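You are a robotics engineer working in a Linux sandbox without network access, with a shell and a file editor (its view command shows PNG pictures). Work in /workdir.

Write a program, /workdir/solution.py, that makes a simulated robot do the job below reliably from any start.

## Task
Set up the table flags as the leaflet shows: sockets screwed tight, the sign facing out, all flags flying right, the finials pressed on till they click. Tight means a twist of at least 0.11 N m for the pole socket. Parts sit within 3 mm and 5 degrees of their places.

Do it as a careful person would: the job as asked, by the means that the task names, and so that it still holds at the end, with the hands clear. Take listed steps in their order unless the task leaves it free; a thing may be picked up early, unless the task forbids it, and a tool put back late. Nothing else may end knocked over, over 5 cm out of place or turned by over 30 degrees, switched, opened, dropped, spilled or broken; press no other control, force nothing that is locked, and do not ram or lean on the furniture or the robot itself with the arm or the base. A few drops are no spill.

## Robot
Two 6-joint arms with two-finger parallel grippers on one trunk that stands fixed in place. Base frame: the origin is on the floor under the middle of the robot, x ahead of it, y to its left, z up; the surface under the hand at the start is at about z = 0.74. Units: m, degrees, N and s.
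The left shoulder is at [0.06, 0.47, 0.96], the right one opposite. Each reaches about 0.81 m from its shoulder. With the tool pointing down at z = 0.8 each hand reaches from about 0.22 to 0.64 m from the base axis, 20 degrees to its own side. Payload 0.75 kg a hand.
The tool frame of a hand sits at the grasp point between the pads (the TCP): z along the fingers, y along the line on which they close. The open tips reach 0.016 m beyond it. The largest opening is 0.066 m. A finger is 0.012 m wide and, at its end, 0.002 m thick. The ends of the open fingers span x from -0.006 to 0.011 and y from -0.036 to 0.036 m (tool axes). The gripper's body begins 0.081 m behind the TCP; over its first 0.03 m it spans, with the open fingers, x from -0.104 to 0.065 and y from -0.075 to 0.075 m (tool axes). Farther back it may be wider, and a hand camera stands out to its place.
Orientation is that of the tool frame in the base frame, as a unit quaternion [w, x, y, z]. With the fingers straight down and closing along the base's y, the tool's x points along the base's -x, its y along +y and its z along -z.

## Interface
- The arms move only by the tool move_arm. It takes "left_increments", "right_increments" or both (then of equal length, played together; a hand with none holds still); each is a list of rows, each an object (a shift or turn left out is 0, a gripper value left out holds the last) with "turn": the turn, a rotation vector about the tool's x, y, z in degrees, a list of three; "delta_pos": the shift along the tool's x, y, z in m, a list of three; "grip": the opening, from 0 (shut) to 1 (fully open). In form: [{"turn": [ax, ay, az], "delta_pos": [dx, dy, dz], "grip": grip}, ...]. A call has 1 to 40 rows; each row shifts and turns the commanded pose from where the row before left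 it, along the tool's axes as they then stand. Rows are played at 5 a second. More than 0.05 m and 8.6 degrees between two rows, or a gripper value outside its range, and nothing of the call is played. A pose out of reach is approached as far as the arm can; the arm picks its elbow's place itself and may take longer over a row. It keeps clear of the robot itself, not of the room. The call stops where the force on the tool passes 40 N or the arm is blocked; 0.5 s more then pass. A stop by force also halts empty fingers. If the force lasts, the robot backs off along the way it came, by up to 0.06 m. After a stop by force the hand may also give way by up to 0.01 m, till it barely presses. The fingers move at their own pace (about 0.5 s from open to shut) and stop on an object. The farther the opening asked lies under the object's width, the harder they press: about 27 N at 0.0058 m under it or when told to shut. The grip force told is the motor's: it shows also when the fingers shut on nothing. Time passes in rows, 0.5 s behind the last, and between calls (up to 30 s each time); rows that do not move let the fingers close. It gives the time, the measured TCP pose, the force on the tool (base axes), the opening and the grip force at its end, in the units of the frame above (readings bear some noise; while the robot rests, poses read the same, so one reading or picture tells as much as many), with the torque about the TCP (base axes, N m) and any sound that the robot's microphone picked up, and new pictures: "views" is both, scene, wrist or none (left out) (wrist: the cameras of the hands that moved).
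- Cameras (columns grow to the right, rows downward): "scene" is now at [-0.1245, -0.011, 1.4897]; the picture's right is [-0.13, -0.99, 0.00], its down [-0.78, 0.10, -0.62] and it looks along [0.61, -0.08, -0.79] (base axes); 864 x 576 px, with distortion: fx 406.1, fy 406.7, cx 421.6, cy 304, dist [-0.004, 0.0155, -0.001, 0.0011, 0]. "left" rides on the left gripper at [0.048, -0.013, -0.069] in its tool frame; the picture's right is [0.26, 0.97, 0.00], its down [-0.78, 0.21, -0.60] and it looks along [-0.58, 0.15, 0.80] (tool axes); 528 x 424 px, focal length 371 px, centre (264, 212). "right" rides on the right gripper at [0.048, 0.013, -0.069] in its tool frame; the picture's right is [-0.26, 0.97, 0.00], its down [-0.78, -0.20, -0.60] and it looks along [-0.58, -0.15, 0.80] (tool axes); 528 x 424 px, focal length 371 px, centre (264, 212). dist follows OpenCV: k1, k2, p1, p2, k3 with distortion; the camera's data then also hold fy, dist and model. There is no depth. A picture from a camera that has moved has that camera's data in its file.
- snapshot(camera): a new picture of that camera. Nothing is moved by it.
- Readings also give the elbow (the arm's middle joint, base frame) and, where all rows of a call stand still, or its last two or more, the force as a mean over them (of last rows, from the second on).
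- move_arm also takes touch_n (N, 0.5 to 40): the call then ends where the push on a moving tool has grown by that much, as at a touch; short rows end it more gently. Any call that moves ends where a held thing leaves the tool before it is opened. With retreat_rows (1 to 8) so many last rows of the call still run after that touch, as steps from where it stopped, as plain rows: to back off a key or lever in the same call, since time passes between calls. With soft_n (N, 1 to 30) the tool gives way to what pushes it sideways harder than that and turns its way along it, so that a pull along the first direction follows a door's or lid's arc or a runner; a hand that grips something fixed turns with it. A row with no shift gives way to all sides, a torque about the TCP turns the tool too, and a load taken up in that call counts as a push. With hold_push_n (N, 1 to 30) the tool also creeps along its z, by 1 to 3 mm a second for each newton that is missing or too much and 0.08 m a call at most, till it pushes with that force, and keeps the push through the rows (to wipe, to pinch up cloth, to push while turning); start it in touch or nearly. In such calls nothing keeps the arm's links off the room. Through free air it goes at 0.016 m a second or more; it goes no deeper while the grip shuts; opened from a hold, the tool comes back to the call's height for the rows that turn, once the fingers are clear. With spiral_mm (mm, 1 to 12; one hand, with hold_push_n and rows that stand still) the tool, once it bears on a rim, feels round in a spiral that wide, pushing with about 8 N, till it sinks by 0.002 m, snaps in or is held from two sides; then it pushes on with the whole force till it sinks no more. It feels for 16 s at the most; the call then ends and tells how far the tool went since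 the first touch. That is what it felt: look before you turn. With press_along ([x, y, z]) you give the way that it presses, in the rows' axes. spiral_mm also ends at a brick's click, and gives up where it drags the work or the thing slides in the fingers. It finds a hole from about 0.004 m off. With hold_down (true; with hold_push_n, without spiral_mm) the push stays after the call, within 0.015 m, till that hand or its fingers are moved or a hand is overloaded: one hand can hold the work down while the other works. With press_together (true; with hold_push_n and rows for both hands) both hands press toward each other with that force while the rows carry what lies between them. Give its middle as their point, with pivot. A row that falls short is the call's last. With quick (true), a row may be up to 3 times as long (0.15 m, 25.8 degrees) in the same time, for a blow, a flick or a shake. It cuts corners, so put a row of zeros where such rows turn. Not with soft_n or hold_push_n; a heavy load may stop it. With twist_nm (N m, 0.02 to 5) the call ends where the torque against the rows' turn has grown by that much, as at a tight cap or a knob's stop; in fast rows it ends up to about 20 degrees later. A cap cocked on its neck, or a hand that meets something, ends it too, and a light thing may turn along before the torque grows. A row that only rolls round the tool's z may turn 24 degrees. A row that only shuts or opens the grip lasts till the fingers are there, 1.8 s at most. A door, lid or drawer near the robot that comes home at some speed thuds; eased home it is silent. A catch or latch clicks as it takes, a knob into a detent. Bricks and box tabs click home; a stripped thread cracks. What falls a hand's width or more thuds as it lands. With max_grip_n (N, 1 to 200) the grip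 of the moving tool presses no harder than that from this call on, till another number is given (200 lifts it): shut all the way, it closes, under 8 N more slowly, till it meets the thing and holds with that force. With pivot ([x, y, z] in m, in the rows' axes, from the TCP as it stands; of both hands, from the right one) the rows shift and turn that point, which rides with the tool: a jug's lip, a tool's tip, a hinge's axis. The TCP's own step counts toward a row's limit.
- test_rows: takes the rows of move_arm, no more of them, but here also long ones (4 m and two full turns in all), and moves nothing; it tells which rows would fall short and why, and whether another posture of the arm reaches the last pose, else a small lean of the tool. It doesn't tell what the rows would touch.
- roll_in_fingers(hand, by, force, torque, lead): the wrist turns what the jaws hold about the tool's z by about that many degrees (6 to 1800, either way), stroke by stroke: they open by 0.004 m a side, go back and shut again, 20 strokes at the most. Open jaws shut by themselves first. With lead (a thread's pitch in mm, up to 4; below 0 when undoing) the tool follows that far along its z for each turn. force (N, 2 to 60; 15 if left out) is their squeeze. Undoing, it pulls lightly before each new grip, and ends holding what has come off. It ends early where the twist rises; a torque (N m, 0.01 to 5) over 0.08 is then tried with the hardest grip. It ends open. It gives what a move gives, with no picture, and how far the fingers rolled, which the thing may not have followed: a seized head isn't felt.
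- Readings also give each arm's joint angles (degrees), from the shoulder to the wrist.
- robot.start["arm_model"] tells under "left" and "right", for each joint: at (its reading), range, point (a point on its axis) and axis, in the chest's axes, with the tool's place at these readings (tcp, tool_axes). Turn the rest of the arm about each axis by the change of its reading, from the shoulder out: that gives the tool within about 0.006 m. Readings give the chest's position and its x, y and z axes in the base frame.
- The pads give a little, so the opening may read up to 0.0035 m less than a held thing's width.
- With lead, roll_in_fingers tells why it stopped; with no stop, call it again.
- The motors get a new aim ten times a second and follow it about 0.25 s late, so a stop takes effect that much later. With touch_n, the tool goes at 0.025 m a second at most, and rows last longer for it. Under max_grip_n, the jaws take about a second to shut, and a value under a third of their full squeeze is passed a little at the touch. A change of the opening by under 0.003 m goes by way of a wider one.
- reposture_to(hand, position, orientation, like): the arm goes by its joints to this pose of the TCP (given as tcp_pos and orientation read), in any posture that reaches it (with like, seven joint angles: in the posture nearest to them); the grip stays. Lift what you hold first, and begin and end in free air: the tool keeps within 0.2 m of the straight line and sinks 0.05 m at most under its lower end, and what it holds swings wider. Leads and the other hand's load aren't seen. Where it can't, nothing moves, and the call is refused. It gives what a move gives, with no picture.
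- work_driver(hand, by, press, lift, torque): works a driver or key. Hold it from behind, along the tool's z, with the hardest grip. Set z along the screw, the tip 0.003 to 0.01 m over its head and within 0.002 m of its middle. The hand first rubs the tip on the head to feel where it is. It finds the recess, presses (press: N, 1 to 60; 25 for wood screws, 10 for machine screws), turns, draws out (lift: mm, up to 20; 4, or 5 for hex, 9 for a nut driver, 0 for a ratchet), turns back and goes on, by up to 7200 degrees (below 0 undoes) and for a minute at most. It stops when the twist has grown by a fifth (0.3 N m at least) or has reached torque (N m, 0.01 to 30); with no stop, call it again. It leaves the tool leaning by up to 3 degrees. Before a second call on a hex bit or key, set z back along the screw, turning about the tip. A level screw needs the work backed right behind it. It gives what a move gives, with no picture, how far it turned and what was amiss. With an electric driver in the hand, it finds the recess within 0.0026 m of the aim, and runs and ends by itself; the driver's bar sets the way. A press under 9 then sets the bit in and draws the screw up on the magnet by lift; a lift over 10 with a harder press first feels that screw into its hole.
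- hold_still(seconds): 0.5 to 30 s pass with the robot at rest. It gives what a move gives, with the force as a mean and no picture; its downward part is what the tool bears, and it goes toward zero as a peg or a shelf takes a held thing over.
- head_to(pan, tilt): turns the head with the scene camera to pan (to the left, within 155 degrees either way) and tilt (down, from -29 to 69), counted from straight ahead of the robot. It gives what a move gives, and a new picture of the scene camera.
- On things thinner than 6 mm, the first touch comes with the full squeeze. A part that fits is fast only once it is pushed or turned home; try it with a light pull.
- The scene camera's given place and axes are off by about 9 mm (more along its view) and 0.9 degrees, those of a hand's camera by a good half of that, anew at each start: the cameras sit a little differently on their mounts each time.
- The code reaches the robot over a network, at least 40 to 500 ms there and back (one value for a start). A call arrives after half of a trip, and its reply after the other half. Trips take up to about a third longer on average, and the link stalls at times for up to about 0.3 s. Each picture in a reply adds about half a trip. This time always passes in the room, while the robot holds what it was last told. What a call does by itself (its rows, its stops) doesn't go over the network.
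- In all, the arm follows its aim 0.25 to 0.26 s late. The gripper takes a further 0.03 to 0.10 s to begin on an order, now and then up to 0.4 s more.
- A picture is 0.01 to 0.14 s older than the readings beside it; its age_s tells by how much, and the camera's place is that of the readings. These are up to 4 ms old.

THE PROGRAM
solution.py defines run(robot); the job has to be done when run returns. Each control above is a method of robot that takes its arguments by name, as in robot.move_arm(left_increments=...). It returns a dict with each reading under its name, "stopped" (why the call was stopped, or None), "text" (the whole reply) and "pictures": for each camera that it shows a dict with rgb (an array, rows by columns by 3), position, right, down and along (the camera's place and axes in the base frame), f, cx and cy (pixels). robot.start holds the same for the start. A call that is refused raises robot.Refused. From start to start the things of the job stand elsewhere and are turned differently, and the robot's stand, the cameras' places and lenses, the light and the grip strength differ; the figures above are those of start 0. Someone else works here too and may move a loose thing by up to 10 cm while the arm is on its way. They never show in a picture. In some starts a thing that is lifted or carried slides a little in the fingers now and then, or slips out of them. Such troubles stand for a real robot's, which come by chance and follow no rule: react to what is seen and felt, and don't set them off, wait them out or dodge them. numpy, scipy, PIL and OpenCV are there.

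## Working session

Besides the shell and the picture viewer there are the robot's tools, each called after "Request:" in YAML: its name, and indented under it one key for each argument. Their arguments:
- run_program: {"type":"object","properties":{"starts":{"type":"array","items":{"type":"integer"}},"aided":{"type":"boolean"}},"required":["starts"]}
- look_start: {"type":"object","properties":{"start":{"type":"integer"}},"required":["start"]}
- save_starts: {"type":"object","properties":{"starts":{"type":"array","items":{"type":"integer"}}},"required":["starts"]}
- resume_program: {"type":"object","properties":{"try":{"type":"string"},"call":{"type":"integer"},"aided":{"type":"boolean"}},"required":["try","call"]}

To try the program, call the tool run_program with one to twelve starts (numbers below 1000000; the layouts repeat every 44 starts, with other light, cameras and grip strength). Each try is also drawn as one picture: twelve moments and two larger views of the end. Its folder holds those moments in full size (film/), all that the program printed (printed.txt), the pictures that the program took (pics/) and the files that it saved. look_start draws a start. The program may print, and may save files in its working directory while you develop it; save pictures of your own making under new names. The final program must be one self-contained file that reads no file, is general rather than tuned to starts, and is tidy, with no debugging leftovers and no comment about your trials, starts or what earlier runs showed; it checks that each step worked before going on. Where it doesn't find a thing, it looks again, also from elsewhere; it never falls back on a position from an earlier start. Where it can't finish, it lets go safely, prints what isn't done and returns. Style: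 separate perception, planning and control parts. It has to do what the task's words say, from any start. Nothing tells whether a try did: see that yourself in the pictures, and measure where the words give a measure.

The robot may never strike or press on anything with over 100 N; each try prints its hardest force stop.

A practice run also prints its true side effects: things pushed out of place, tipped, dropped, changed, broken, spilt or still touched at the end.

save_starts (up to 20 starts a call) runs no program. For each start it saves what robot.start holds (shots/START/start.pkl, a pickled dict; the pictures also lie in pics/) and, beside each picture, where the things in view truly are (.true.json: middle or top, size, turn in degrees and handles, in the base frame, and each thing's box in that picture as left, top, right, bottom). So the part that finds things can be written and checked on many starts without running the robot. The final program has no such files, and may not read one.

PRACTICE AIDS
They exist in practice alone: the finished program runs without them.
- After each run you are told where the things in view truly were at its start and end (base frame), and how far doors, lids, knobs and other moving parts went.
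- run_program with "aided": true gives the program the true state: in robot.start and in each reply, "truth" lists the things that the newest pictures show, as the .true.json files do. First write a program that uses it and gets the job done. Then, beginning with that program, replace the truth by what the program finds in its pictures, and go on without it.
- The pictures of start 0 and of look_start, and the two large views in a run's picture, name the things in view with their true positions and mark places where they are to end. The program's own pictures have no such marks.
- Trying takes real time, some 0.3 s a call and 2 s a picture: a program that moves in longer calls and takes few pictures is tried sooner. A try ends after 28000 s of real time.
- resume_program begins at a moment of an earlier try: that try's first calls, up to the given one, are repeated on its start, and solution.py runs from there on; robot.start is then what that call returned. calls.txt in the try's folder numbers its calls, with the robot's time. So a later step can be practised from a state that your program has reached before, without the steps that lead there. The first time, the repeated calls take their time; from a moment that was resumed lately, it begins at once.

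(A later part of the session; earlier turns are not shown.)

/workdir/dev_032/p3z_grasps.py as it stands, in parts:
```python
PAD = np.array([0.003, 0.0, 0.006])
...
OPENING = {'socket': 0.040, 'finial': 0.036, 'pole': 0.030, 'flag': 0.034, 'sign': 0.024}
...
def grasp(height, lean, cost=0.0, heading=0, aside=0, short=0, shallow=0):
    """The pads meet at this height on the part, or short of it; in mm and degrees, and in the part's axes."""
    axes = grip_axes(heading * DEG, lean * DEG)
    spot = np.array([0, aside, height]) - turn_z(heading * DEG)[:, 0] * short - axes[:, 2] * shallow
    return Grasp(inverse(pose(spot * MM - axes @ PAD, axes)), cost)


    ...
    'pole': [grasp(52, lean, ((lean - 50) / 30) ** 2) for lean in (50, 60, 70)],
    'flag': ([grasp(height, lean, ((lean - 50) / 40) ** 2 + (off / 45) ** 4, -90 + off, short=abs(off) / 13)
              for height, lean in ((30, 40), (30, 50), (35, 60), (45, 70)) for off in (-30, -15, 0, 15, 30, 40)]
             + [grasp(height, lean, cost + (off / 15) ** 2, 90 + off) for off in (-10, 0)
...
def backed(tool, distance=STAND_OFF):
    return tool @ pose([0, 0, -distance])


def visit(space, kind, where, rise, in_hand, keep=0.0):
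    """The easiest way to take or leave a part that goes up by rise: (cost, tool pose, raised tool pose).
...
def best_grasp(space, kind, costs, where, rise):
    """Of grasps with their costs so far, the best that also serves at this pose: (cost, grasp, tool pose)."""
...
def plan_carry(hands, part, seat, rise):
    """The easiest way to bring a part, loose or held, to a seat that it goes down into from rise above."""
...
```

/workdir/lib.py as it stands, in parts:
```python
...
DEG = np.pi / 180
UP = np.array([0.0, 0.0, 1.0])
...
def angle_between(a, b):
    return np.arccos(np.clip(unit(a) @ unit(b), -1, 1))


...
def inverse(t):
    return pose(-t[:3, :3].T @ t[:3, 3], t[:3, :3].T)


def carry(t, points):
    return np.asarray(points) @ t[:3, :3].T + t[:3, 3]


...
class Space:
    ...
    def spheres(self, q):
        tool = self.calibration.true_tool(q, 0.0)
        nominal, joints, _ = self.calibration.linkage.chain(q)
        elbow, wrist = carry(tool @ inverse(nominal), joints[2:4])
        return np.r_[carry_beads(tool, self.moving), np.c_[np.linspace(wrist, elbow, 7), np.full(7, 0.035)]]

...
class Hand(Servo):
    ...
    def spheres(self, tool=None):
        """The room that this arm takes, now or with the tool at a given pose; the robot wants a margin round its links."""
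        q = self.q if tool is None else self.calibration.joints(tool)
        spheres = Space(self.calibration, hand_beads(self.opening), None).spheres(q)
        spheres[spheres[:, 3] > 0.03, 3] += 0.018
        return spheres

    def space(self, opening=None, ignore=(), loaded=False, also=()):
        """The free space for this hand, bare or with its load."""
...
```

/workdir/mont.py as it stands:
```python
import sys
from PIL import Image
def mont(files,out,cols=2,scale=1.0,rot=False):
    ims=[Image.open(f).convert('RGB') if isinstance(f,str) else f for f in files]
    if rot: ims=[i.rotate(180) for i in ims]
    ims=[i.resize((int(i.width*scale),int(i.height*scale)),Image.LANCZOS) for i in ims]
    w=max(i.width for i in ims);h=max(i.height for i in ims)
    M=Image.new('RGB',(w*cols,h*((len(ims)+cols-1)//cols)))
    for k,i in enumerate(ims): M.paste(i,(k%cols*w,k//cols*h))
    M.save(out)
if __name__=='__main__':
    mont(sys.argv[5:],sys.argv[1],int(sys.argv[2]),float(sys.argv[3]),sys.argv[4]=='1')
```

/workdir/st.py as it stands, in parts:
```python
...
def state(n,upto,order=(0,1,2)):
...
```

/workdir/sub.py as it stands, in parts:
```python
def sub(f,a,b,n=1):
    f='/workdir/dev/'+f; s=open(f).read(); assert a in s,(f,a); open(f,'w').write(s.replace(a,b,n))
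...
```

View /workdir/v/a.png

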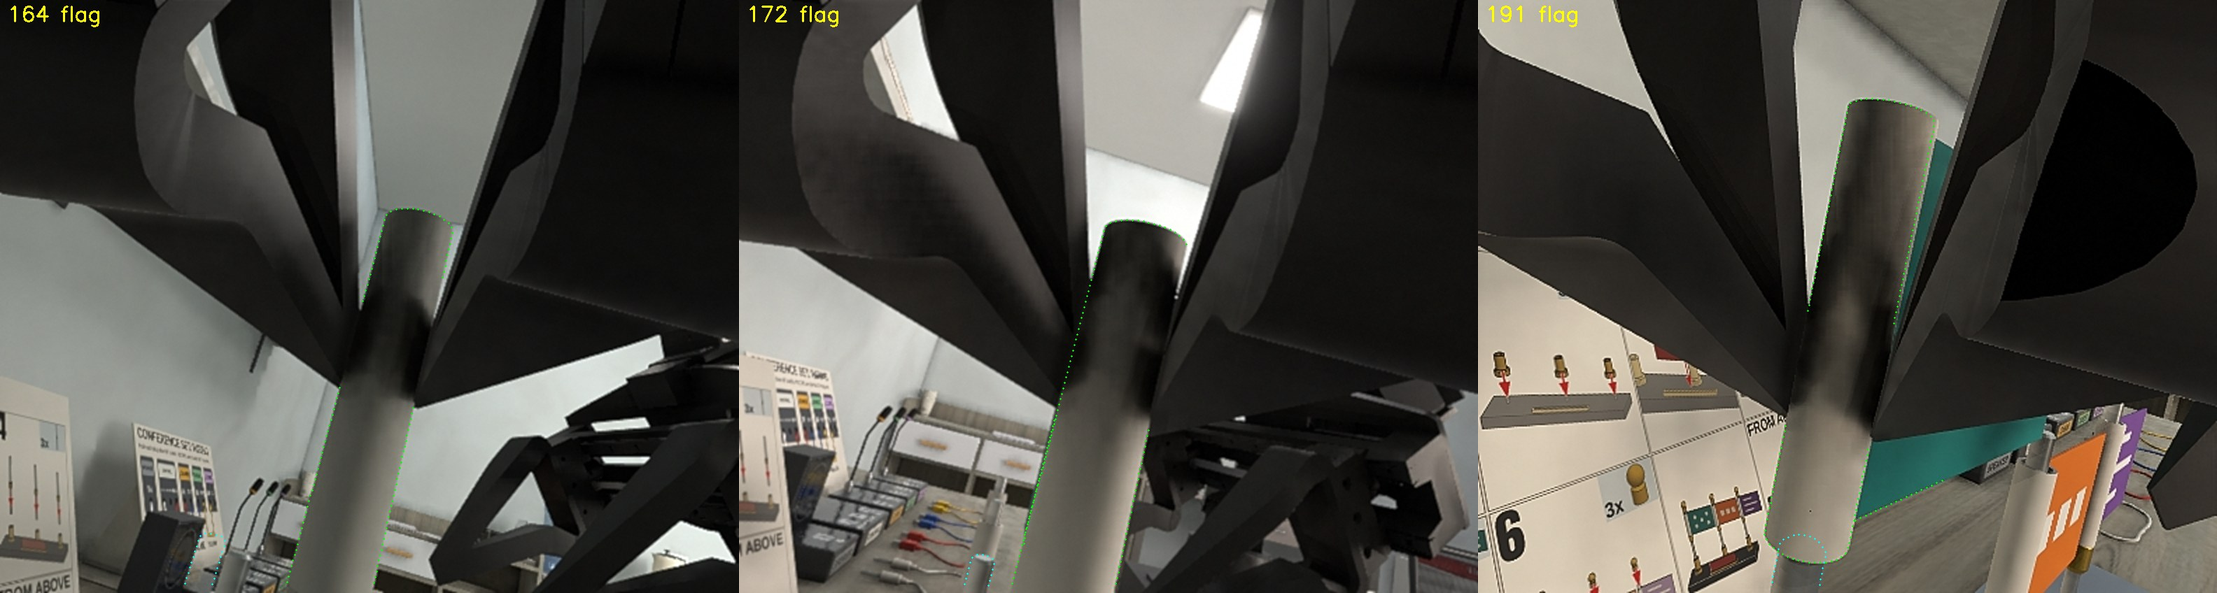

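```bash
cd /workdir && cat sweep.py; cat > t_fl.py <<'E'
from st import *
import time
for n in (10,21,9,15,7,2,0,19,12,1,3,5,43,6,14,8):
    out=[]
    for k in range(3):
        hands,part,seat,rise,parts=state(n,('flag',k)); t=time.time()
        w=plan_carry(hands,part,seat,rise); s='%.1f %s'%(w.cost,w.hand and w.hand.side[0]); hold=w.hold
        if w.station is not None:
            g=w.hand; tool=visit(g.space(OPENING['flag'],ignore=[part,g.other]),'flag',w.station,0,w.hold.in_hand)[1]
            hold=best_grasp(g.other.space(OPENING['flag'],ignore=[part,g],also=[g.spheres(tool),g.spheres(backed(tool))]),'flag',w.next_holds,w.station,0)[1]; s+='>'+g.other.side[0]
        if hold: 
            T=inverse(hold.in_hand); s+=' h%.0f l%.0f hd%.0f'%(carry(T,PAD)[2]*1000,angle_between(T[:3,2],-UP)/DEG,np.arctan2(T[1,2],T[0,2])/DEG)
        out.append(s+' %.0fs'%(time.time()-t))
    print(n,' | '.join(out),flush=True)
E
python3 t_fl.py > t1.txt
python3 - <<'E'
from sub import *
sub('p3z_grasps.py',"""    'flag': ([grasp(height, lean, ((lean - 50) / 40) ** 2 + (off / 45) ** 4, -90 + off, short=abs(off) / 13)
              for height, lean in ((30, 40), (30, 50), (35, 60), (45, 70)) for off in (-30, -15, 0, 15, 30, 40)]""",
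"""    'flag': ([grasp(23, lean, ((lean - 50) / 40) ** 2 + (off / 45) ** 4, -90 + off, short=abs(off) / 13)
              for lean in (40, 50, 60, 70) for off in (-30, -15, 0, 15, 30, 40)]""")
E
./build.sh; python3 t_fl.py > t2.txt; paste -d'\n' t1.txt t2.txt
```

```text
from off import *
import sys, time
def setup(n):
    r,B,parts,L,R,T=load(n)
    for p in parts:
        if p.kind in SET_DOWN: p.colour='brass'
    return B,parts,[L,R]
def sweep(n,kinds):
    B,parts,hands=setup(n); out=[]
    for h in hands: h.q=h.calibration.joints(h.home)
    fitted={}
    def inst(kind,colour,bearer,place):
        j=JOINTS[kind]; seat=mouth_of(bearer.kind,bearer.pose)@pose(-j.depth*UP)
        part=sorted([p for p in parts if p.kind==kind and not p.fitted and (kind!='flag' or p.colour==colour)],key=lambda p:p.foot[1])[0]
        if kind in kinds:
            t=time.time(); w=plan_carry(hands,part,seat,j.rise)
            out.append('%s%d:%s%.1f%s'%(kind[:2],place,w.hand.side[0] if w.hand else '-',w.cost,'*' if w.station is not None else ''))
        part.pose,part.fitted=seat,True; fitted[kind,place]=part
    for k in range(3): inst('socket','brass',Part('stud',pose(STUDS[k])),k)
    inst('sign','red',Part('slot',pose(SLOT)),1)
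    for k in range(3): inst('pole','brass',fitted['socket',k],k)
    for k in range(3):
        pole=fitted['pole',k]; inst('flag',FLAG_COLOURS[k],pole,k); pole.pose=pose(pole.foot,turn([POLE_LEAN,0,0])); fitted['flag',k].pose=pole.pose@pose(COLLAR*UP)
    for k in range(3): inst('finial','brass',Part('mast',fitted['flag',k].pose),k)
    print(n,B[:2],' '.join(out),flush=True)
if __name__=='__main__':
    for n in map(int,sys.argv[2:]): sweep(n,sys.argv[1].split(','))
10 0.7 r h60 l10 hd90 0s | 1.9 r h62 l39 hd90 0s | 3.2 r>l h45 l70 hd-105 1s
10 0.7 r h60 l10 hd90 0s | 1.9 r h62 l39 hd90 0s | 3.3 r>l h23 l70 hd-105 1s
21 0.8 r h60 l10 hd90 0s | 2.0 r h62 l39 hd90 0s | 1.4 r h60 l30 hd90 0s
21 0.8 r h60 l10 hd90 0s | 2.0 r h62 l39 hd90 0s | 1.4 r h60 l30 hd90 0s
9 0.7 r h60 l10 hd90 0s | 1.9 r h62 l39 hd90 0s | 2.7 r h62 l39 hd90 1s
9 0.7 r h60 l10 hd90 0s | 1.9 r h62 l39 hd90 0s | 2.7 r h62 l39 hd90 1s
15 0.7 r h60 l10 hd90 0s | 1.9 r h62 l39 hd90 0s | 3.0 r>l h45 l70 hd-105 1s
15 0.7 r h60 l10 hd90 0s | 1.9 r h62 l39 hd90 0s | 3.0 r>l h23 l70 hd-105 1s
7 0.7 r h60 l20 hd90 0s | 2.1 r h62 l39 hd90 0s | 3.0 r>l h45 l70 hd-105 1s
7 0.7 r h60 l20 hd90 0s | 2.1 r h62 l39 hd90 0s | 3.1 r>l h23 l70 hd-105 1s
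2 0.8 r h60 l30 hd90 0s | 2.8 r h62 l39 hd90 0s | 3.0 r>l h45 l70 hd-105 1s
2 0.8 r h60 l30 hd90 0s | 2.8 r h62 l39 hd90 1s | 3.1 r>l h23 l70 hd-105 1s
0 0.8 r h60 l10 hd90 0s | 1.9 r h62 l39 hd90 0s | 2.8 r h62 l39 hd90 1s
0 0.8 r h60 l10 hd90 0s | 1.9 r h62 l39 hd90 0s | 2.8 r h62 l39 hd90 1s
19 0.8 r h60 l20 hd90 0s | 1.9 r h62 l39 hd90 0s | 3.0 r>l h45 l70 hd-90 1s
19 0.8 r h60 l20 hd90 0s | 1.9 r h62 l39 hd90 0s | 3.1 r>l h23 l70 hd-105 1s
12 0.9 r h60 l30 hd90 0s | 2.1 r h62 l39 hd90 0s | 2.9 r>l h45 l70 hd-105 1s
12 0.9 r h60 l30 hd90 0s | 2.1 r h62 l39 hd90 0s | 3.0 r>l h23 l70 hd-105 1s
1 1.0 r h60 l30 hd90 0s | 2.9 r h62 l39 hd90 0s | 2.9 r>l h45 l70 hd-105 1s
1 1.0 r h60 l30 hd90 0s | 2.9 r h62 l39 hd90 0s | 3.0 r>l h23 l70 hd-105 1s
3 1.3 r h60 l30 hd90 0s | 3.1 r>l h30 l50 hd-60 0s | 2.9 r>l h45 l70 hd-105 1s
3 1.3 r h60 l30 hd90 0s | 3.7 r>l h23 l50 hd-75 0s | 3.0 r>l h23 l70 hd-105 1s
5 1.0 r h60 l30 hd90 0s | 2.1 r h62 l39 hd90 0s | 3.5 r>l h45 l70 hd-75 0s
5 1.0 r h60 l30 hd90 0s | 2.1 r h62 l39 hd90 0s | 3.7 r>l h23 l70 hd-75 0s
43 1.1 r h60 l30 hd90 0s | 2.5 r h62 l39 hd90 0s | 3.2 r>l h45 l70 hd-90 1s
43 1.1 r h60 l30 hd90 0s | 2.5 r h62 l39 hd90 0s | 3.1 r>l h23 l70 hd-90 1s
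6 1.3 r h60 l30 hd90 0s | 3.1 r h62 l39 hd80 0s | 3.0 r>l h45 l70 hd-90 1s
6 1.3 r h60 l30 hd90 0s | 3.1 r h62 l39 hd80 0s | 3.1 r>l h23 l70 hd-90 1s
14 1.8 r h60 l30 hd90 0s | 2.8 r>l h30 l50 hd-60 0s | 3.0 r>l h45 l70 hd-90 1s
14 1.8 r h60 l30 hd90 0s | 3.7 r>l h23 l50 hd-50 0s | 3.1 r>l h23 l70 hd-90 1s
8 2.9 r h62 l39 hd80 0s | 11.1 r>l h35 l60 hd-50 0s | 3.4 r>l h45 l70 hd-75 1s
8 2.9 r h62 l39 hd80 0s | 8.5 r>l h23 l60 hd-50 0s | 3.5 r>l h23 l60 hd-60 1s
```

```bash
cd /workdir && awk '/STEP pressing the middle/{p=1} /STEP setting the right/{p=0} p' runs/032_start54/dev.txt | grep -E "STEP|stock|identify|SETBACK|plan" | cut -c1-150; echo; awk '/STEP pressing the left/{p=1} /STEP setting the right/{p=0} p' runs/032_start67/dev.txt | grep -E -B1 "STEP|stock|identify|SETBACK|plan" | cut -c1-150 | head -50
```

```text
STEP pressing the middle finial on 1222 1840.6
stock fi1 fi2 plinth []
    identify finial 0.20/43 c [-104.8  244.5  759.9] tilt 88.6 T [-113  253  763] 40 0
    identify finial 0.21/43 c [-106.7  298.4  759.9] tilt 90.5 T [-121  309  763] 5 0
stock fi2 fiL179 plinth (array([60., -1.]), -90.0)
    identify finial 0.39/57 c [-83.8 -46.9 759.6] tilt 87.7 T [  74 -131  973] 114 2
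    identify finial 0.22/42 c [-104.8  244.5  760.2] tilt 87.3 T [-113  253  763] 40 0
stock fi1 fiL167 plinth (array([60., -1.]), -90.0)
    identify finial 0.38/56 c [-82.7 -98.7 760.1] tilt 90.6 T [  74 -131  973] 114 2
    identify finial 0.20/44 c [-103.9  244.8  760.3] tilt 97.6 T [-113  253  763] 40 0
stock fi1 fiL178 plinth (array([60., -1.]), -90.0)
    identify finial 0.38/56 c [-83.7 -47.5 758.5] tilt 85.8 T [  74 -131  973] 114 2
    identify finial 0.23/42 c [-104.6  245.1  759.9] tilt 88.0 T [-113  253  763] 40 0
stock po172 plinth (array([60., -1.]), -90.0)
stock  plinth (array([60., -1.]), -90.0)
stock fiL104 plinth (array([60., -1.]), -90.0)
    identify finial 0.50/46 c [ 72.9   1.1 777.2] tilt 89.6 T [  74 -131  973] 114 2
stock fi2 fi2 plinth (array([60., -1.]), -90.0)
    identify finial 0.20/42 c [-105.2  244.5  760.1] tilt 88.1 T [-113  253  763] 40 0
    identify finial 0.16/44 c [-108.5  298.   760.4] tilt 92.6 T [-113  253  763] 40 0
stock  plinth (array([60., -1.]), -90.0)
stock fi186 plinth (array([60., -1.]), -90.0)
    identify finial 0.32/61 c [ -50.3 -268.1  757.8] tilt 78.0 T [  74 -131  973] 114 2
SETBACK no finial is to be found
STEP pressing the middle finial on 1305 1991.1
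stock fi1 fi1 plinth []
    identify finial 0.39/41 c [-115.3  252.3  763. ] tilt 0.0 T [-113  253  763] 40 0
    identify finial 0.93/37 c [-122.5  310.3  763.5] tilt 0.2 T [-121  309  763] 5 0
plan finial 2.1 left False
plan finial 0.0 left False
STEP pressing the left finial on 1349 2058.9
stock fi1 plinth []
    identify finial 0.21/41 c [-104.8  244.7  760.2] tilt 87.1 T [-113  253  763] 40 0
stock fi1 plinth (array([60., -1.]), -90.0)
    identify finial 0.23/42 c [-104.3  244.9  760.1] tilt 87.9 T [-113  253  763] 40 0
stock fi1 plinth (array([60., -1.]), -90.0)
    identify finial 0.21/43 c [-105.   245.3  760. ] tilt 88.6 T [-113  253  763] 40 0
stock fi1 plinth (array([60., -1.]), -90.0)
    identify finial 0.24/44 c [-106.   258.5  758.7] tilt 88.1 T [-113  253  763] 40 0
stock po172 plinth (array([60., -1.]), -90.0)
stock  plinth (array([60., -1.]), -90.0)
stock fiL20 plinth (array([60., -1.]), -90.0)
    identify finial 0.46/43 c [ 69.3  -6.7 779.6] tilt 81.7 T [ 74  -6 973] 94 1
stock fi2 plinth (array([60., -1.]), -90.0)
    identify finial 0.23/44 c [-103.8  241.5  760.5] tilt 84.7 T [-113  253  763] 40 0
stock  plinth (array([60., -1.]), -90.0)
stock fi185 plinth (array([60., -1.]), -90.0)
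    identify finial 0.32/61 c [ -50.1 -268.2  757.8] tilt 77.7 T [  74 -132  973] 115 2
SETBACK no finial is to be found
STEP pressing the left finial on 1411 2169.0
stock fi2 plinth []
    identify finial 0.28/45 c [-107.3  247.5  758.6] tilt 84.5 T [-113  253  763] 40 0
stock fiL169 plinth (array([60., -1.]), -90.0)
    identify finial 0.38/57 c [-83.1 -46.6 759.2] tilt 87.7 T [ 74  -6 973] 94 1
stock fi1 plinth (array([60., -1.]), -90.0)
    identify finial 0.20/41 c [-104.3  245.   760.1] tilt 86.4 T [-113  253  763] 40 0
stock fi1 plinth (array([60., -1.]), -90.0)
    identify finial 0.93/38 c [-114.4  254.2  763.5] tilt 0.2 T [-113  253  763] 40 0
plan finial 1.3 left False
plan finial 0.0 left False

STEP pressing the left finial on 1069 2042.1
stock fi5 plinth []
l look 261 c1078 sup 0.85/184 inn [0.5 0.4 0.3] 0.2
    identify finial 0.40/43 c [-168.5  149.1  749.4] tilt 89.7 T [-174  150  754] 10 0
stock fi8 plinth (array([60.,  0.]), -90.0)
l look 263 c1082 sup 0.87/181 inn [-0.3 -0.   0. ] 0.1
    identify finial 0.46/42 c [-169.   138.8  750.7] tilt 93.4 T [-174  150  754] 10 0
stock fi5 plinth (array([60.,  0.]), -90.0)
l look 265 c1086 sup 0.86/182 inn [-0.1 -0.1 -0.1] 0.0
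    identify finial 0.45/42 c [-168.7  138.9  750.6] tilt 90.3 T [-174  150  754] 10 0
stock fi5 plinth (array([60.,  0.]), -90.0)
l look 267 c1090 sup 0.88/180 inn [ 0.3 -0.   0.4] 0.1
    identify finial 0.40/43 c [-168.4  149.5  749.2] tilt 90.1 T [-174  150  754] 10 0
l look 268 c1094 sup 0.77/68 inn [-0.8 -0.3 -0.9] 0.2
stock  plinth (array([60.,  0.]), -90.0)
l look 270 c1099 sup 0.42/232 inn [-0.1  0.2 -0.1] 0.1
stock  plinth (array([60.,  0.]), -90.0)
r look 272 c1104 sup 0.83/186 inn [-0.2 -0.7 -0.8] 0.1
stock  plinth (array([60.,  0.]), -90.0)
l look 274 c1109 sup 0.94/30 inn [ 0.2 -0.4  0.1] 0.1
stock  plinth (array([60.,  0.]), -90.0)
l look 276 c1112 sup 0.99/43 inn [-0.2 -0.2  0.5] 0.1
stock fiL171 plinth (array([60.,  0.]), -90.0)
r look 278 c1117 sup 0.89/189 inn [-0.9  0.4  0.8] 0.3
    identify finial 0.38/74 c [-88.  -62.6 759.4] tilt 77.2 T [-174  150  754] 10 0
r look 279 c1120 sup 0.99/25 inn [0.1 0.  0. ] 0.0
stock fiL162 plinth (array([60.,  0.]), -90.0)
r look 281 c1123 sup 0.86/208 inn [-0.5  0.6  0.6] 0.2
    identify finial 0.34/76 c [ -87.7 -109.2  759.2] tilt 88.9 T [  74 -130  973] 47 2
SETBACK no finial is to be found
STEP pressing the left finial on 1127 2162.1
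stock fi5 plinth []
l look 283 c1131 sup 0.91/145 inn [0.6 0.1 0.2] 0.1
    identify finial 0.91/41 c [-174.7  150.8  754.1] tilt 0.3 T [-174  150  754] 10 0
plan finial 1.5 left False
--
l look 286 c1141 sup 0.00/0 inn [-0.1  0.  -0.5] 0.0 held 0.75/84 pad [-0.1 -0.2 19.3] c [-171.   148.2  788. ] tilt 0.7 T [-174  149  789] 11 0
plan finial 0.0 left False
```

```bash
cd /workdir && awk '/STEP pressing the middle/{p=1} /STEP setting the right/{p=0} p' runs/032_start54/dev.txt | grep -E -B1 "identify" | grep look | head -3 | cut -c1-100; a=$(awk '/STEP pressing the middle/{p=1} p&&/^l look/{print $3; exit}' runs/032_start54/dev.txt); python3 mont.py v/a.png 2 0.9 0 runs/032_start54/dbg/${a}_*.jpg runs/032_start54/dbg/$((a+1))_*.jpg runs/032_start67/dbg/261_*.jpg runs/032_start67/dbg/283_*.jpg
```

```text
l look 294 c1230 sup 0.71/186 inn [0.2 0.5 0.3] 0.3
l look 295 c1233 sup 0.00/0 inn [ 0.  -0.4  0.1] 0.2
l look 297 c1238 sup 0.99/35 inn [-0.1  0.1  0. ] 0.0
```

View /workdir/v/a.png

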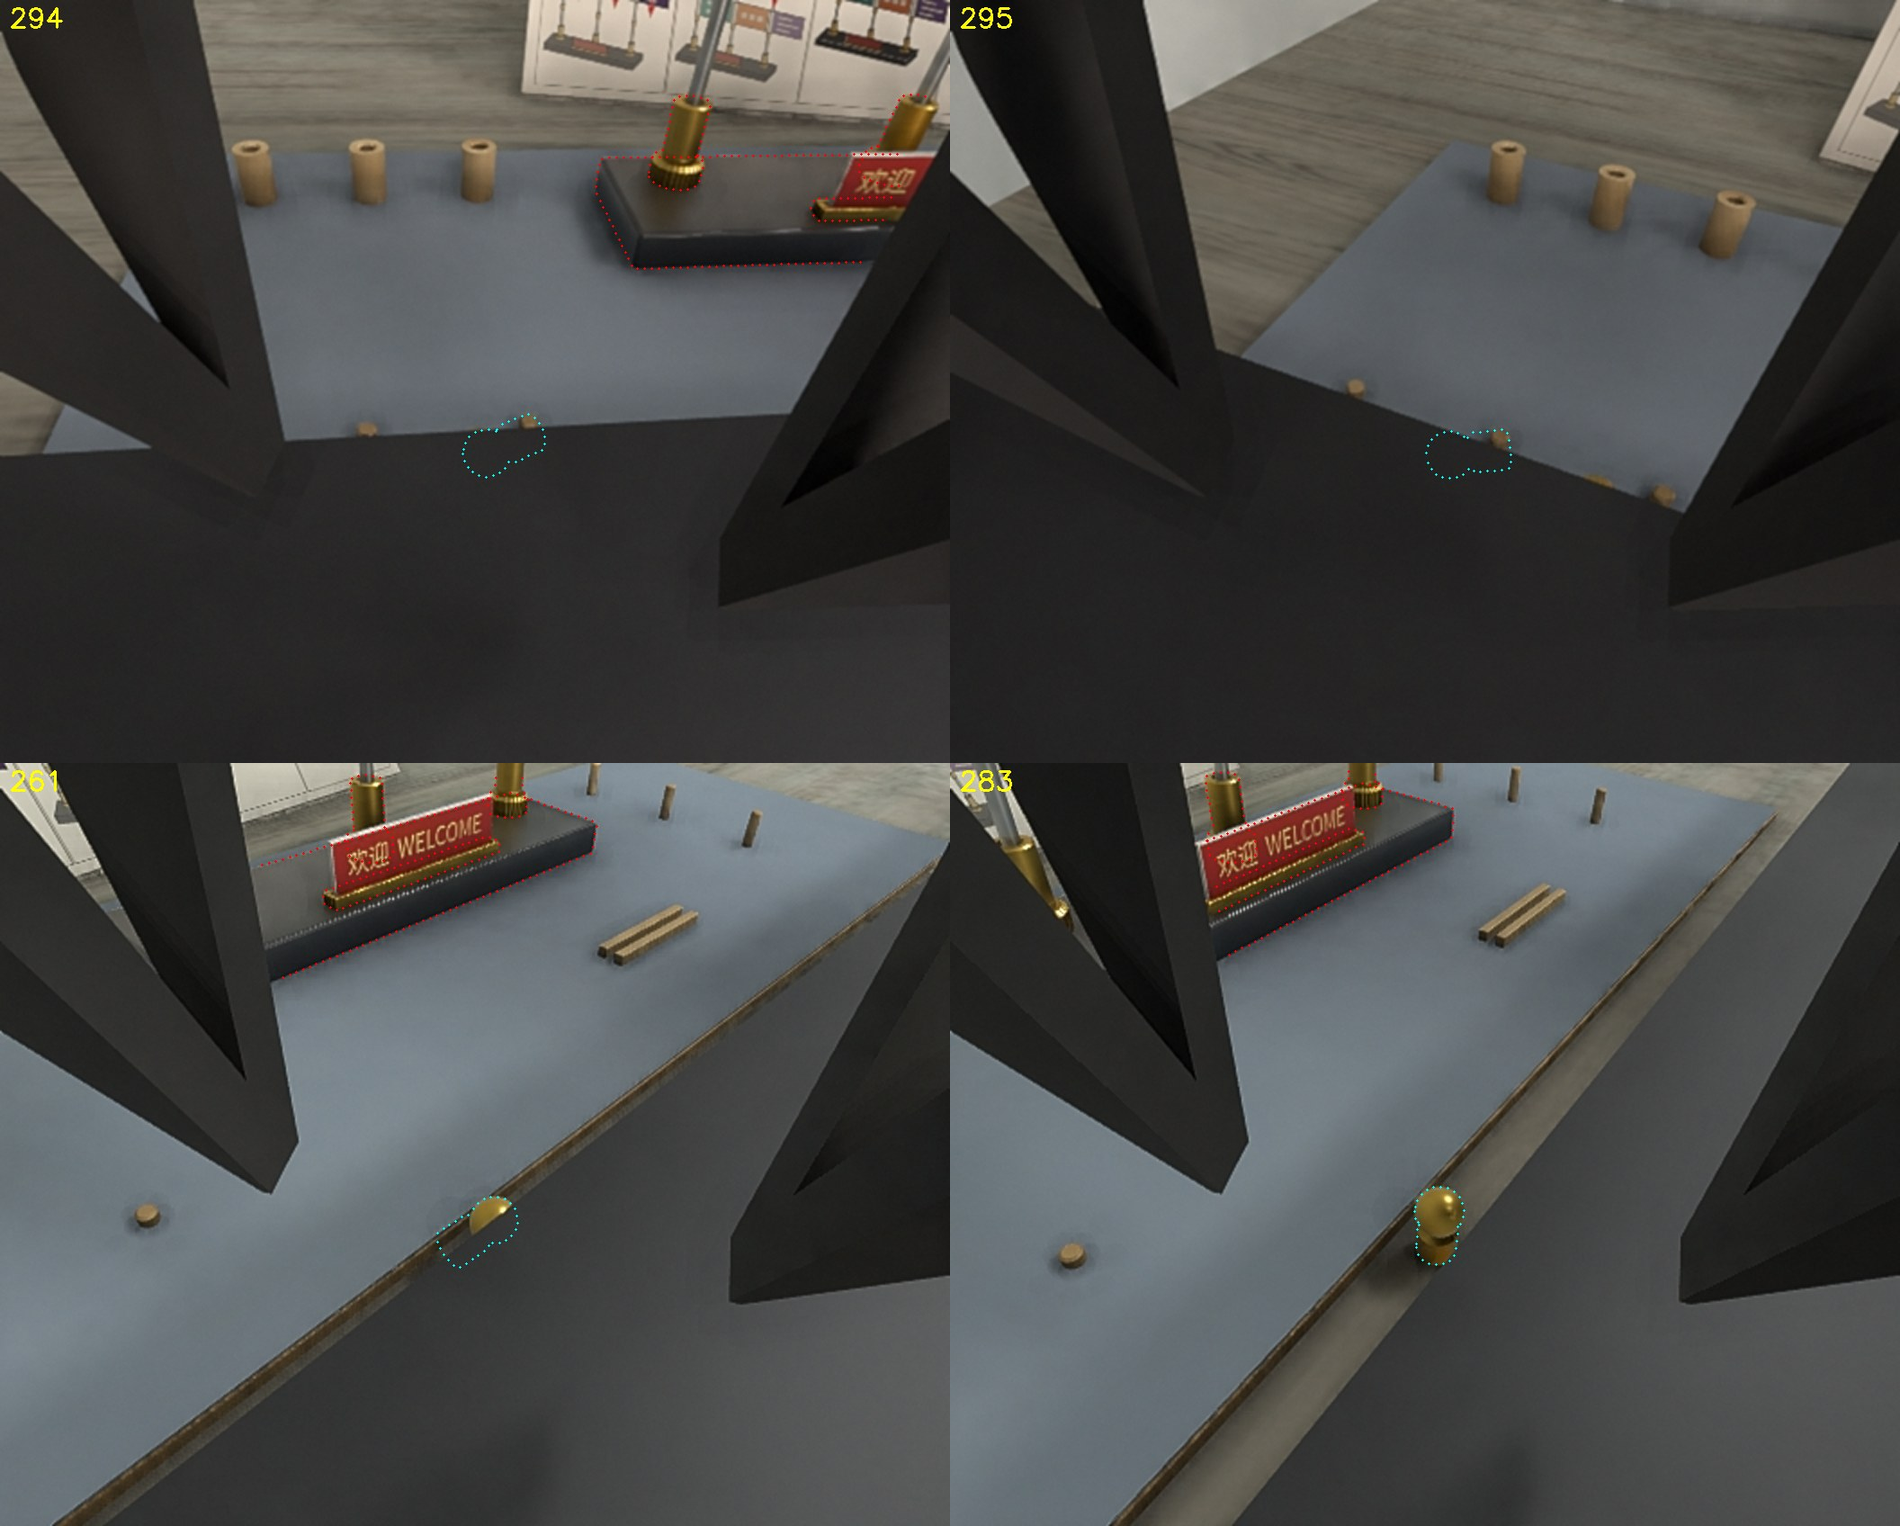

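```bash
cd /workdir && grep -B14 -A14 "SETBACK the fingers missed" runs/032_start59/dev.txt | cut -c1-170; for s in 47 86; do echo == $s; grep -B8 -A8 "SETBACK the socket slipped" runs/032_start$s/dev.txt | cut -c1-200; done
```

```text
plan pole 1.9 left False
l look 84 c534 sup 0.00/0 inn [-0.  -0.1  0.1] 0.0
    find pole 0.79/301 moved [-2.  -0.3 -1.2] c [ 97.7 230.  837.8] tilt 0.3 T [100 230 839] -90 0
l look 85 c536 sup 0.00/0 inn [0.5 0.5 0.6] 0.1
    find pole 0.80/304 moved [-0.5 -0.3 -0.4] c [ 97.2 229.7 837.4] tilt 0.2 T [100 230 839] -90 0
    opening 6.6 26.6
l look 86 c540 sup 0.00/0 inn [-0.3  0.1 -0.1] 0.1 held 0.90/145 pad [ 0.1  0.2 51.5] c [ 97.3 229.8 869.8] tilt 0.6 T [100 230 871] -90 0
plan pole 6.1 left [-158.5   -1.9  860. ]
l look 87 c543 sup 0.90/127 inn [-1.5 -0.  -0.3] 0.4 held 0.93/147 pad [-0.1 -0.  51.6] c [-159.6   -3.5  950.9] tilt 1.1 T [-156   -3  953] -130 1
r look 88 c546 sup 0.00/0 inn [-0.1  0.   0.1] 0.0
    find pole 0.87/288 moved [ 2.  -1.1  2.5] c [-155.3   -4.6  953.4] tilt 0.7 T [-157   -4  955] -130 1
r look 89 c548 sup 0.00/0 inn [-0.2 -0.2  0.1] 0.1
    find pole 0.87/280 moved [-0.  -0.2  0. ] c [-154.9   -4.8  953.4] tilt 0.9 T [-157   -4  956] -130 1
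    opening 23.5 26.0
SETBACK the fingers missed the pole
STEP putting the right pole in 558 1112.6
plan pole 0.0 left False
l look 90 c561 sup 0.00/0 inn [0.7 0.3 0.3] 0.1 held 0.94/156 pad [ 0.2  0.4 51.9] c [  78.6 -123.2  917. ] tilt 0.4 T [  81 -128  917] 161 2
l look 91 c565 sup 0.00/0 inn [ 1.3 -0.9  0.6] 0.1 held 0.93/157 pad [ 0.3  0.6 52. ] c [  77.6 -123.3  915.5] tilt 0.4 T [  80 -128  915] 162 2
    find socket 0.00/0 moved [0. 0. 0.] c [  74. -125.  792.] tilt 0.0 T [  74 -126  792] -119 0
    side step [-47.2   0.9   0. ]
l look 92 c568 sup 0.91/36 inn [-0.   0.1 -0.2] 0.1 held 0.92/157 pad [ 0.3  0.6 51.9] c [  27.7 -123.4  911. ] tilt 0.6 T [  29 -128  911] 161 2
    find socket 0.93/35 moved [1.5 2.3 1.1] c [  75.5 -122.7  793.1] tilt 0.0 T [  74 -126  792] -119 0
    aim step [2.4 1.7 2.4] [-0.2 -0.1  0. ] miss [-47.3   0.    7. ] [   0.5    0.4 -110.3] sd [1.4 1.5 0.9]
l look 93 c570 sup 0.00/0 inn [-0.1  0.1  0.1] 0.1 held 0.96/157 pad [ 0.4  0.7 52. ] c [  77.2 -122.9  912. ] tilt 0.3 T [  79 -128  912] 162 2
    find socket 0.00/0 moved [0. 0. 0.] c [  74. -125.  792.] tilt 0.0 T [  74 -126  792] -119 0
r look 94 c571 sup 0.69/370 inn [ 0.5 -0.8  0. ] 0.3
    find socket 0.93/117 moved [-0.4 -0.8  0.4] c [  73.4 -125.7  792.4] tilt 0.5 T [  74 -126  792] -119 0
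    find pole 0.87/118 moved [ 1.7 -0.7  0.9] c [  77.7 -127.   912.2] tilt 1.1 T [  79 -128  912] 162 2
== 47
l look 28 c198 sup 0.98/65 inn [ 1.6 -1.2 -0.6] 0.3
    find socket 0.91/116 moved [-0.5  1.8  1. ] c [ -4.3 329.2 771. ] tilt 0.1 T [ -2 327 770] -56 0
l look 29 c200 sup 0.94/67 inn [0.6 0.6 0. ] 0.2
    find socket 0.90/138 moved [-0.7  0.8 -0.1] c [ -5.  330.  770.9] tilt 0.2 T [ -2 327 770] -56 0
    opening 18.1 33.7
l look 30 c206 sup 0.00/0 inn [-0.2  0.2 -0.2] 0.0 held 0.83/127 pad [ 0.2  0.  28.7] c [ -5.5 330.4 804.9] tilt 0.7 T [ -2 327 804] -56 0
plan socket 0.0 left False
   [call 207 t=377.5] stopped in row 9 (left hand): the held thing left the tool; the commanded pose is now the measured one
SETBACK the socket slipped out of the left hand
STEP putting the middle socket on 212 385.3
stock po0 po0 po0 fl2 fl3 fl2 si1 so1 so2 fi2 fi3 fi2 plinth []
l look 32 c216 sup 0.82/266 inn [-1.3  0.   0.5] 0.1
    identify socket 0.91/110 c [ -3.4 234.2 771. ] tilt 0.2 T [ -2 232 770] -21 0
plan socket 0.6 left False
l look 33 c219 sup 0.90/235 inn [-0.2  0.   0.1] 0.1
    find socket 0.92/115 moved [-0.1 -0.3  0.7] c [ -3.5 233.9 770.7] tilt 0.0 T [ -2 232 770] -21 0
l look 34 c221 sup 0.83/250 inn [-0.3  0.3  0.4] 0.1
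== 86
l look 10 c47 sup 0.78/192 inn [ 1.2 -0.1  0.3] 0.1
    find socket 0.81/101 moved [-0.1 -0.1  0.6] c [-29.5 187.4 770.6] tilt 0.2 T [-29 187 770] 156 0
l look 11 c49 sup 0.75/185 inn [0.5 0.2 0.7] 0.1
    find socket 0.83/126 moved [-0.1 -0.1 -0.2] c [-29.7 187.3 770.4] tilt 0.1 T [-29 187 770] 156 0
    opening 17.9 31.0
l look 12 c53 sup 0.77/110 inn [-0.  -0.   0.2] 0.1 held 0.88/121 pad [-0.4  0.4 28. ] c [-30.3 188.1 800.1] tilt 0.4 T [-29 188 800] 156 1
plan socket 2.2 left [-125.   95.  749.]
   [call 54 t=88.4] stopped in row 1 (left hand): the held thing left the tool; the commanded pose is now the measured one
SETBACK the socket slipped out of the left hand
STEP putting the right socket on 59 95.9
stock po0 po0 po0 fl1 fl1 fl2 si2 so1 so2 so3 fi4 fi3 fi1 plinth []
l look 14 c63 sup 0.84/259 inn [-0.7  0.1  0.7] 0.1
    identify socket 0.93/109 c [-30.4 187.  770.2] tilt 0.2 T [-30 187 770] 155 0
plan socket 2.5 left [-125.   45.  749.]
l look 15 c66 sup 0.98/40 inn [ 0.2 -0.2 -0. ] 0.0
    find socket 0.88/114 moved [-0.2 -1.5  0.9] c [-30.5 185.6 770.9] tilt 0.2 T [-30 187 770] 155 0
l look 16 c68 sup 0.98/23 inn [-0.1  0.1  0.3] 0.0
```

```bash
cd /workdir && for d in runs/032_*; do echo == $d; awk '/^STEP screwing/{if(n)print a2 "\n" a1 "\n" a0; n=1} /^stroke/{a2=a1;a1=a0;a0=$0} END{print a2 "\n" a1 "\n" a0}' $d/dev.txt | sed -E 's/stroke \[[^]]*\] total//; s/\[[^]]*\] (-?[0-9.]+) \(/\1 (/; s/array//' | awk '{printf "%s ; ", $0} NR%3==0{print ""}' | tr -s ' ' | sed -E "s/\(\[[^]]*\]\),//g; s/'\[[^]]*\]//g; s/[()']//g" | cut -c1-230; done
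```

```text
== runs/032_start47
 1076.5 0.15 True 26.1 -0.22  57 0,  -90.0 ; 1077.7 0.15 True 26.2 -0.16  57 0,  -90.0 ; 1079.0 0.15 True 26.2 -0.25  57 0,  -90.0 ; 
 1077.7 0.15 True 26.3 0.04  -21 0,  -90.0 ; 1078.7 0.15 True 26.5 -0.06  -21 0,  -90.0 ; 1078.3 0.15 True 26.3 0.0  -21 0,  -90.0 ; 
 1104.3 0.15 True 27.3 -0.29  114 0,  -90.0 ; 1119.7 0.15 True 27.0 -0.25  114 0,  -90.0 ; 1135.2 0.15 True 27.1 -0.29  114 0,  -90.0 ; 
== runs/032_start48
 1095.9 0.15 True 27.0 -0.08  -151 0,  -91.0 ; 1098.0 0.15 True 27.0 -0.23  -154 0,  -90.0 ; 1129.8 0.15 False 26.8 0.47  -156 0,  -90.0 ; 
 1110.5 0.15 True 26.2 -0.22  -174 0,  -90.0 ; 1111.4 0.15 True 26.4 -0.12  -174 0,  -90.0 ; 1112.5 0.15 True 26.3 -0.13  -174 0,  -90.0 ; 
 1100.0 0.15 True 26.8 -0.26  -144 0,  -90.0 ; 1114.3 0.15 True 27.3 -0.1  -144 0,  -90.0 ; 1132.8 0.15 True 27.2 -0.14  -144 0,  -90.0 ; 
== runs/032_start50
 1114.9 0.15 True 26.5 -0.3  -28 0,  -91.0 ; 1119.1 0.15 True 26.4 -0.12  -28 0,  -91.0 ; 1123.2 0.15 True 26.4 -0.33  -28 0,  -91.0 ; 
 1100.8 0.15 False 26.9 0.54  -78 0,  -91.0 ; 1101.4 0.15 True 26.8 -0.17  -78 0,  -91.0 ; 1101.6 0.15 True 27.2 -0.19  -78 0,  -91.0 ; 
 1079.8 0.15 True 27.3 -0.25  -114 0,  -91.0 ; 1081.3 0.15 True 27.3 -0.3  -113 0,  -91.0 ; 1101.1 0.15 True 27.4 -0.21  -114 0,  -91.0 ; 
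== runs/032_start51
 1101.5 0.15 True 27.1 -0.2  -138 0,  -90.0 ; 1118.3 0.15 True 27.3 -0.03  -140 0,  -90.0 ; 1134.6 0.15 True 27.4 -0.06  -140 0,  -90.0 ; 
 1111.9 0.15 True 26.1 -0.28  171 0,  -90.0 ; 1115.4 0.15 True 26.2 -0.15  171 0,  -90.0 ; 1118.5 0.15 True 26.1 -0.15  171 0,  -90.0 ; 
 1084.1 0.15 True 27.0 -0.11  -110 0,  -90.0 ; 1104.8 0.15 True 27.1 -0.32  -117 0,  -90.0 ; 1129.9 0.15 True 27.5 -0.28  -121 0,  -90.0 ; 
== runs/032_start53
 1089.8 0.15 True 26.1 -0.23  -62 0,  -90.0 ; 1092.7 0.15 True 26.2 -0.34  -62 0,  -90.0 ; 1095.5 0.15 True 26.1 -0.19  -62 0,  -90.0 ; 
 1108.3 0.15 True 26.3 -0.18  -156 0,  -90.0 ; 1109.3 0.15 True 26.5 -0.22  -156 0,  -90.0 ; 1110.0 0.15 True 26.0 -0.23  -156 0,  -90.0 ; 
 1116.9 0.15 True 27.3 -0.2  -83 0,  -90.0 ; 1118.4 0.15 True 27.2 -0.3  -83 0,  -90.0 ; 1135.0 0.15 True 27.1 -0.32  -83 0,  -90.0 ; 
== runs/032_start54
 1096.8 0.15 True 27.4 -0.27  110 0,  -90.0 ; 1099.4 0.15 True 27.3 -0.28  110 0,  -90.0 ; 1101.7 0.15 True 27.5 -0.32  110 0,  -90.0 ; 
 1078.0 0.15 True 26.3 -0.28  -7 0,  -90.0 ; 1080.0 0.15 True 26.2 -0.24  -7 0,  -90.0 ; 1083.6 0.15 True 26.4 -0.16  -8 0,  -90.0 ; 
 1082.3 0.15 True 26.3 -0.19  81 0,  -90.0 ; 1083.3 0.15 True 26.2 -0.16  81 0,  -90.0 ; 1085.4 0.15 True 26.1 -0.13  81 0,  -90.0 ; 
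== runs/032_start57
 1199.7 0.15 False 26.4 0.17  -138 0,  -90.0 ; 1231.9 0.15 False 26.5 0.17  -138 0,  -90.0 ; 1232.1 0.15 True 26.3 -0.11  -138 0,  -90.0 ; 
 1091.5 0.15 True 27.5 -0.16  140 0,  -90.0 ; 1123.4 0.15 False 27.4 0.38  133 0,  -90.0 ; 1128.1 0.15 True 27.1 -0.18  133 0,  -90.0 ; 
 1090.7 0.15 True 26.5 -0.21  -88 0,  -90.0 ; 1095.9 0.15 True 26.5 -0.19  -88 0,  -90.0 ; 1100.5 0.15 True 26.3 -0.22  -88 0,  -90.0 ; 
== runs/032_start59
 1111.3 0.15 True 27.2 -0.27  -119 0,  -90.0 ; 1112.9 0.15 True 27.3 -0.24  -119 0,  -90.0 ; 1114.6 0.15 True 27.0 -0.28  -119 0,  -90.0 ; 
 1092.8 0.15 True 26.6 -0.11  -65 0,  -90.0 ; 1110.4 0.15 True 27.4 -0.34  -65 0,  -90.0 ; 1128.0 0.15 True 27.2 -0.31  -64 0,  -90.0 ; 
 1094.4 0.15 True 26.9 -0.03  -77 0,  -90.0 ; 1107.8 0.15 True 27.3 -0.3  -77 0,  -90.0 ; 1120.2 0.15 True 27.3 -0.33  -76 0,  -90.0 ; 
== runs/032_start67
 1095.5 0.15 True 26.6 -0.17  -179 0,  -90.0 ; 1101.1 0.15 True 27.1 -0.16  175 0,  -90.0 ; 1132.5 0.15 False 27.0 0.46  174 0,  -90.0 ; 
 1085.8 0.15 True 26.8 -0.16  -51 0,  -90.0 ; 1109.8 0.15 True 27.4 0.01  -51 0,  -90.0 ; 1133.2 0.15 True 27.3 -0.1  -51 0,  -90.0 ; 
 1103.1 0.15 False 25.9 0.36  0 0,  -90.0 ; 1119.9 0.15 True 27.2 -0.06  0 0,  -90.0 ; 1136.7 0.15 True 27.3 -0.29  0 0,  -90.0 ; 
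== runs/032_start84
 1097.6 0.15 True 27.5 -0.28  -117 0,  -90.0 ; 1098.9 0.15 True 27.3 -0.22  -117 0,  -90.0 ; 1126.4 0.15 True 27.3 -0.11  -117 0,  -90.0 ; 
 1103.6 0.15 False 26.5 0.42  135 0,  -90.0 ; 1105.5 0.15 True 27.2 -0.29  135 0,  -90.0 ; 1124.7 0.15 True 27.4 -0.17  135 0,  -90.0 ; 
 1086.1 0.15 True 26.4 -0.11  42 0,  -89.0 ; 1104.0 0.15 True 27.2 -0.24  37 0,  -89.0 ; 1122.0 0.15 True 27.6 -0.15  37 0,  -89.0 ; 
== runs/032_start85
 1102.7 0.15 False 26.7 0.52  -76 0,  -90.0 ; 1123.9 0.15 True 27.4 -0.07  -76 0,  -90.0 ; 1141.6 0.15 True 27.2 -0.08  -76 0,  -90.0 ; 
 1111.7 0.15 True 26.8 -0.12  -114 0,  -90.0 ; 1112.2 0.15 True 26.7 -0.14  -114 0,  -90.0 ; 1143.5 0.15 False 26.8 0.59  -114 0,  -90.0 ; 
 1072.0 0.15 False 27.3 0.17  109 0,  -90.0 ; 1100.8 0.15 True 27.0 -0.14  92 0,  -89.0 ; 1130.0 0.15 True 26.9 -0.16  92 0,  -89.0 ; 
== runs/032_start86
 1095.1 0.15 True 26.4 -0.01  -10 0,  -91.0 ; 1115.6 0.15 True 27.4 -0.17  -10 0,  -91.0 ; 1137.0 0.15 True 27.7 -0.04  -10 0,  -90.0 ; 
 1099.2 0.15 True 27.1 -0.13  -115 0,  -91.0 ; 1101.4 0.15 True 27.1 -0.15  -115 0,  -91.0 ; 1130.4 0.15 True 27.2 0.11  -115 0,  -91.0 ; 
 1100.1 0.15 True 26.8 -0.27  -68 0,  -91.0 ; 1115.5 0.15 True 27.0 -0.26  -70 0,  -91.0 ; 1130.2 0.15 True 27.2 -0.22  -70 0,  -91.0 ; 
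```

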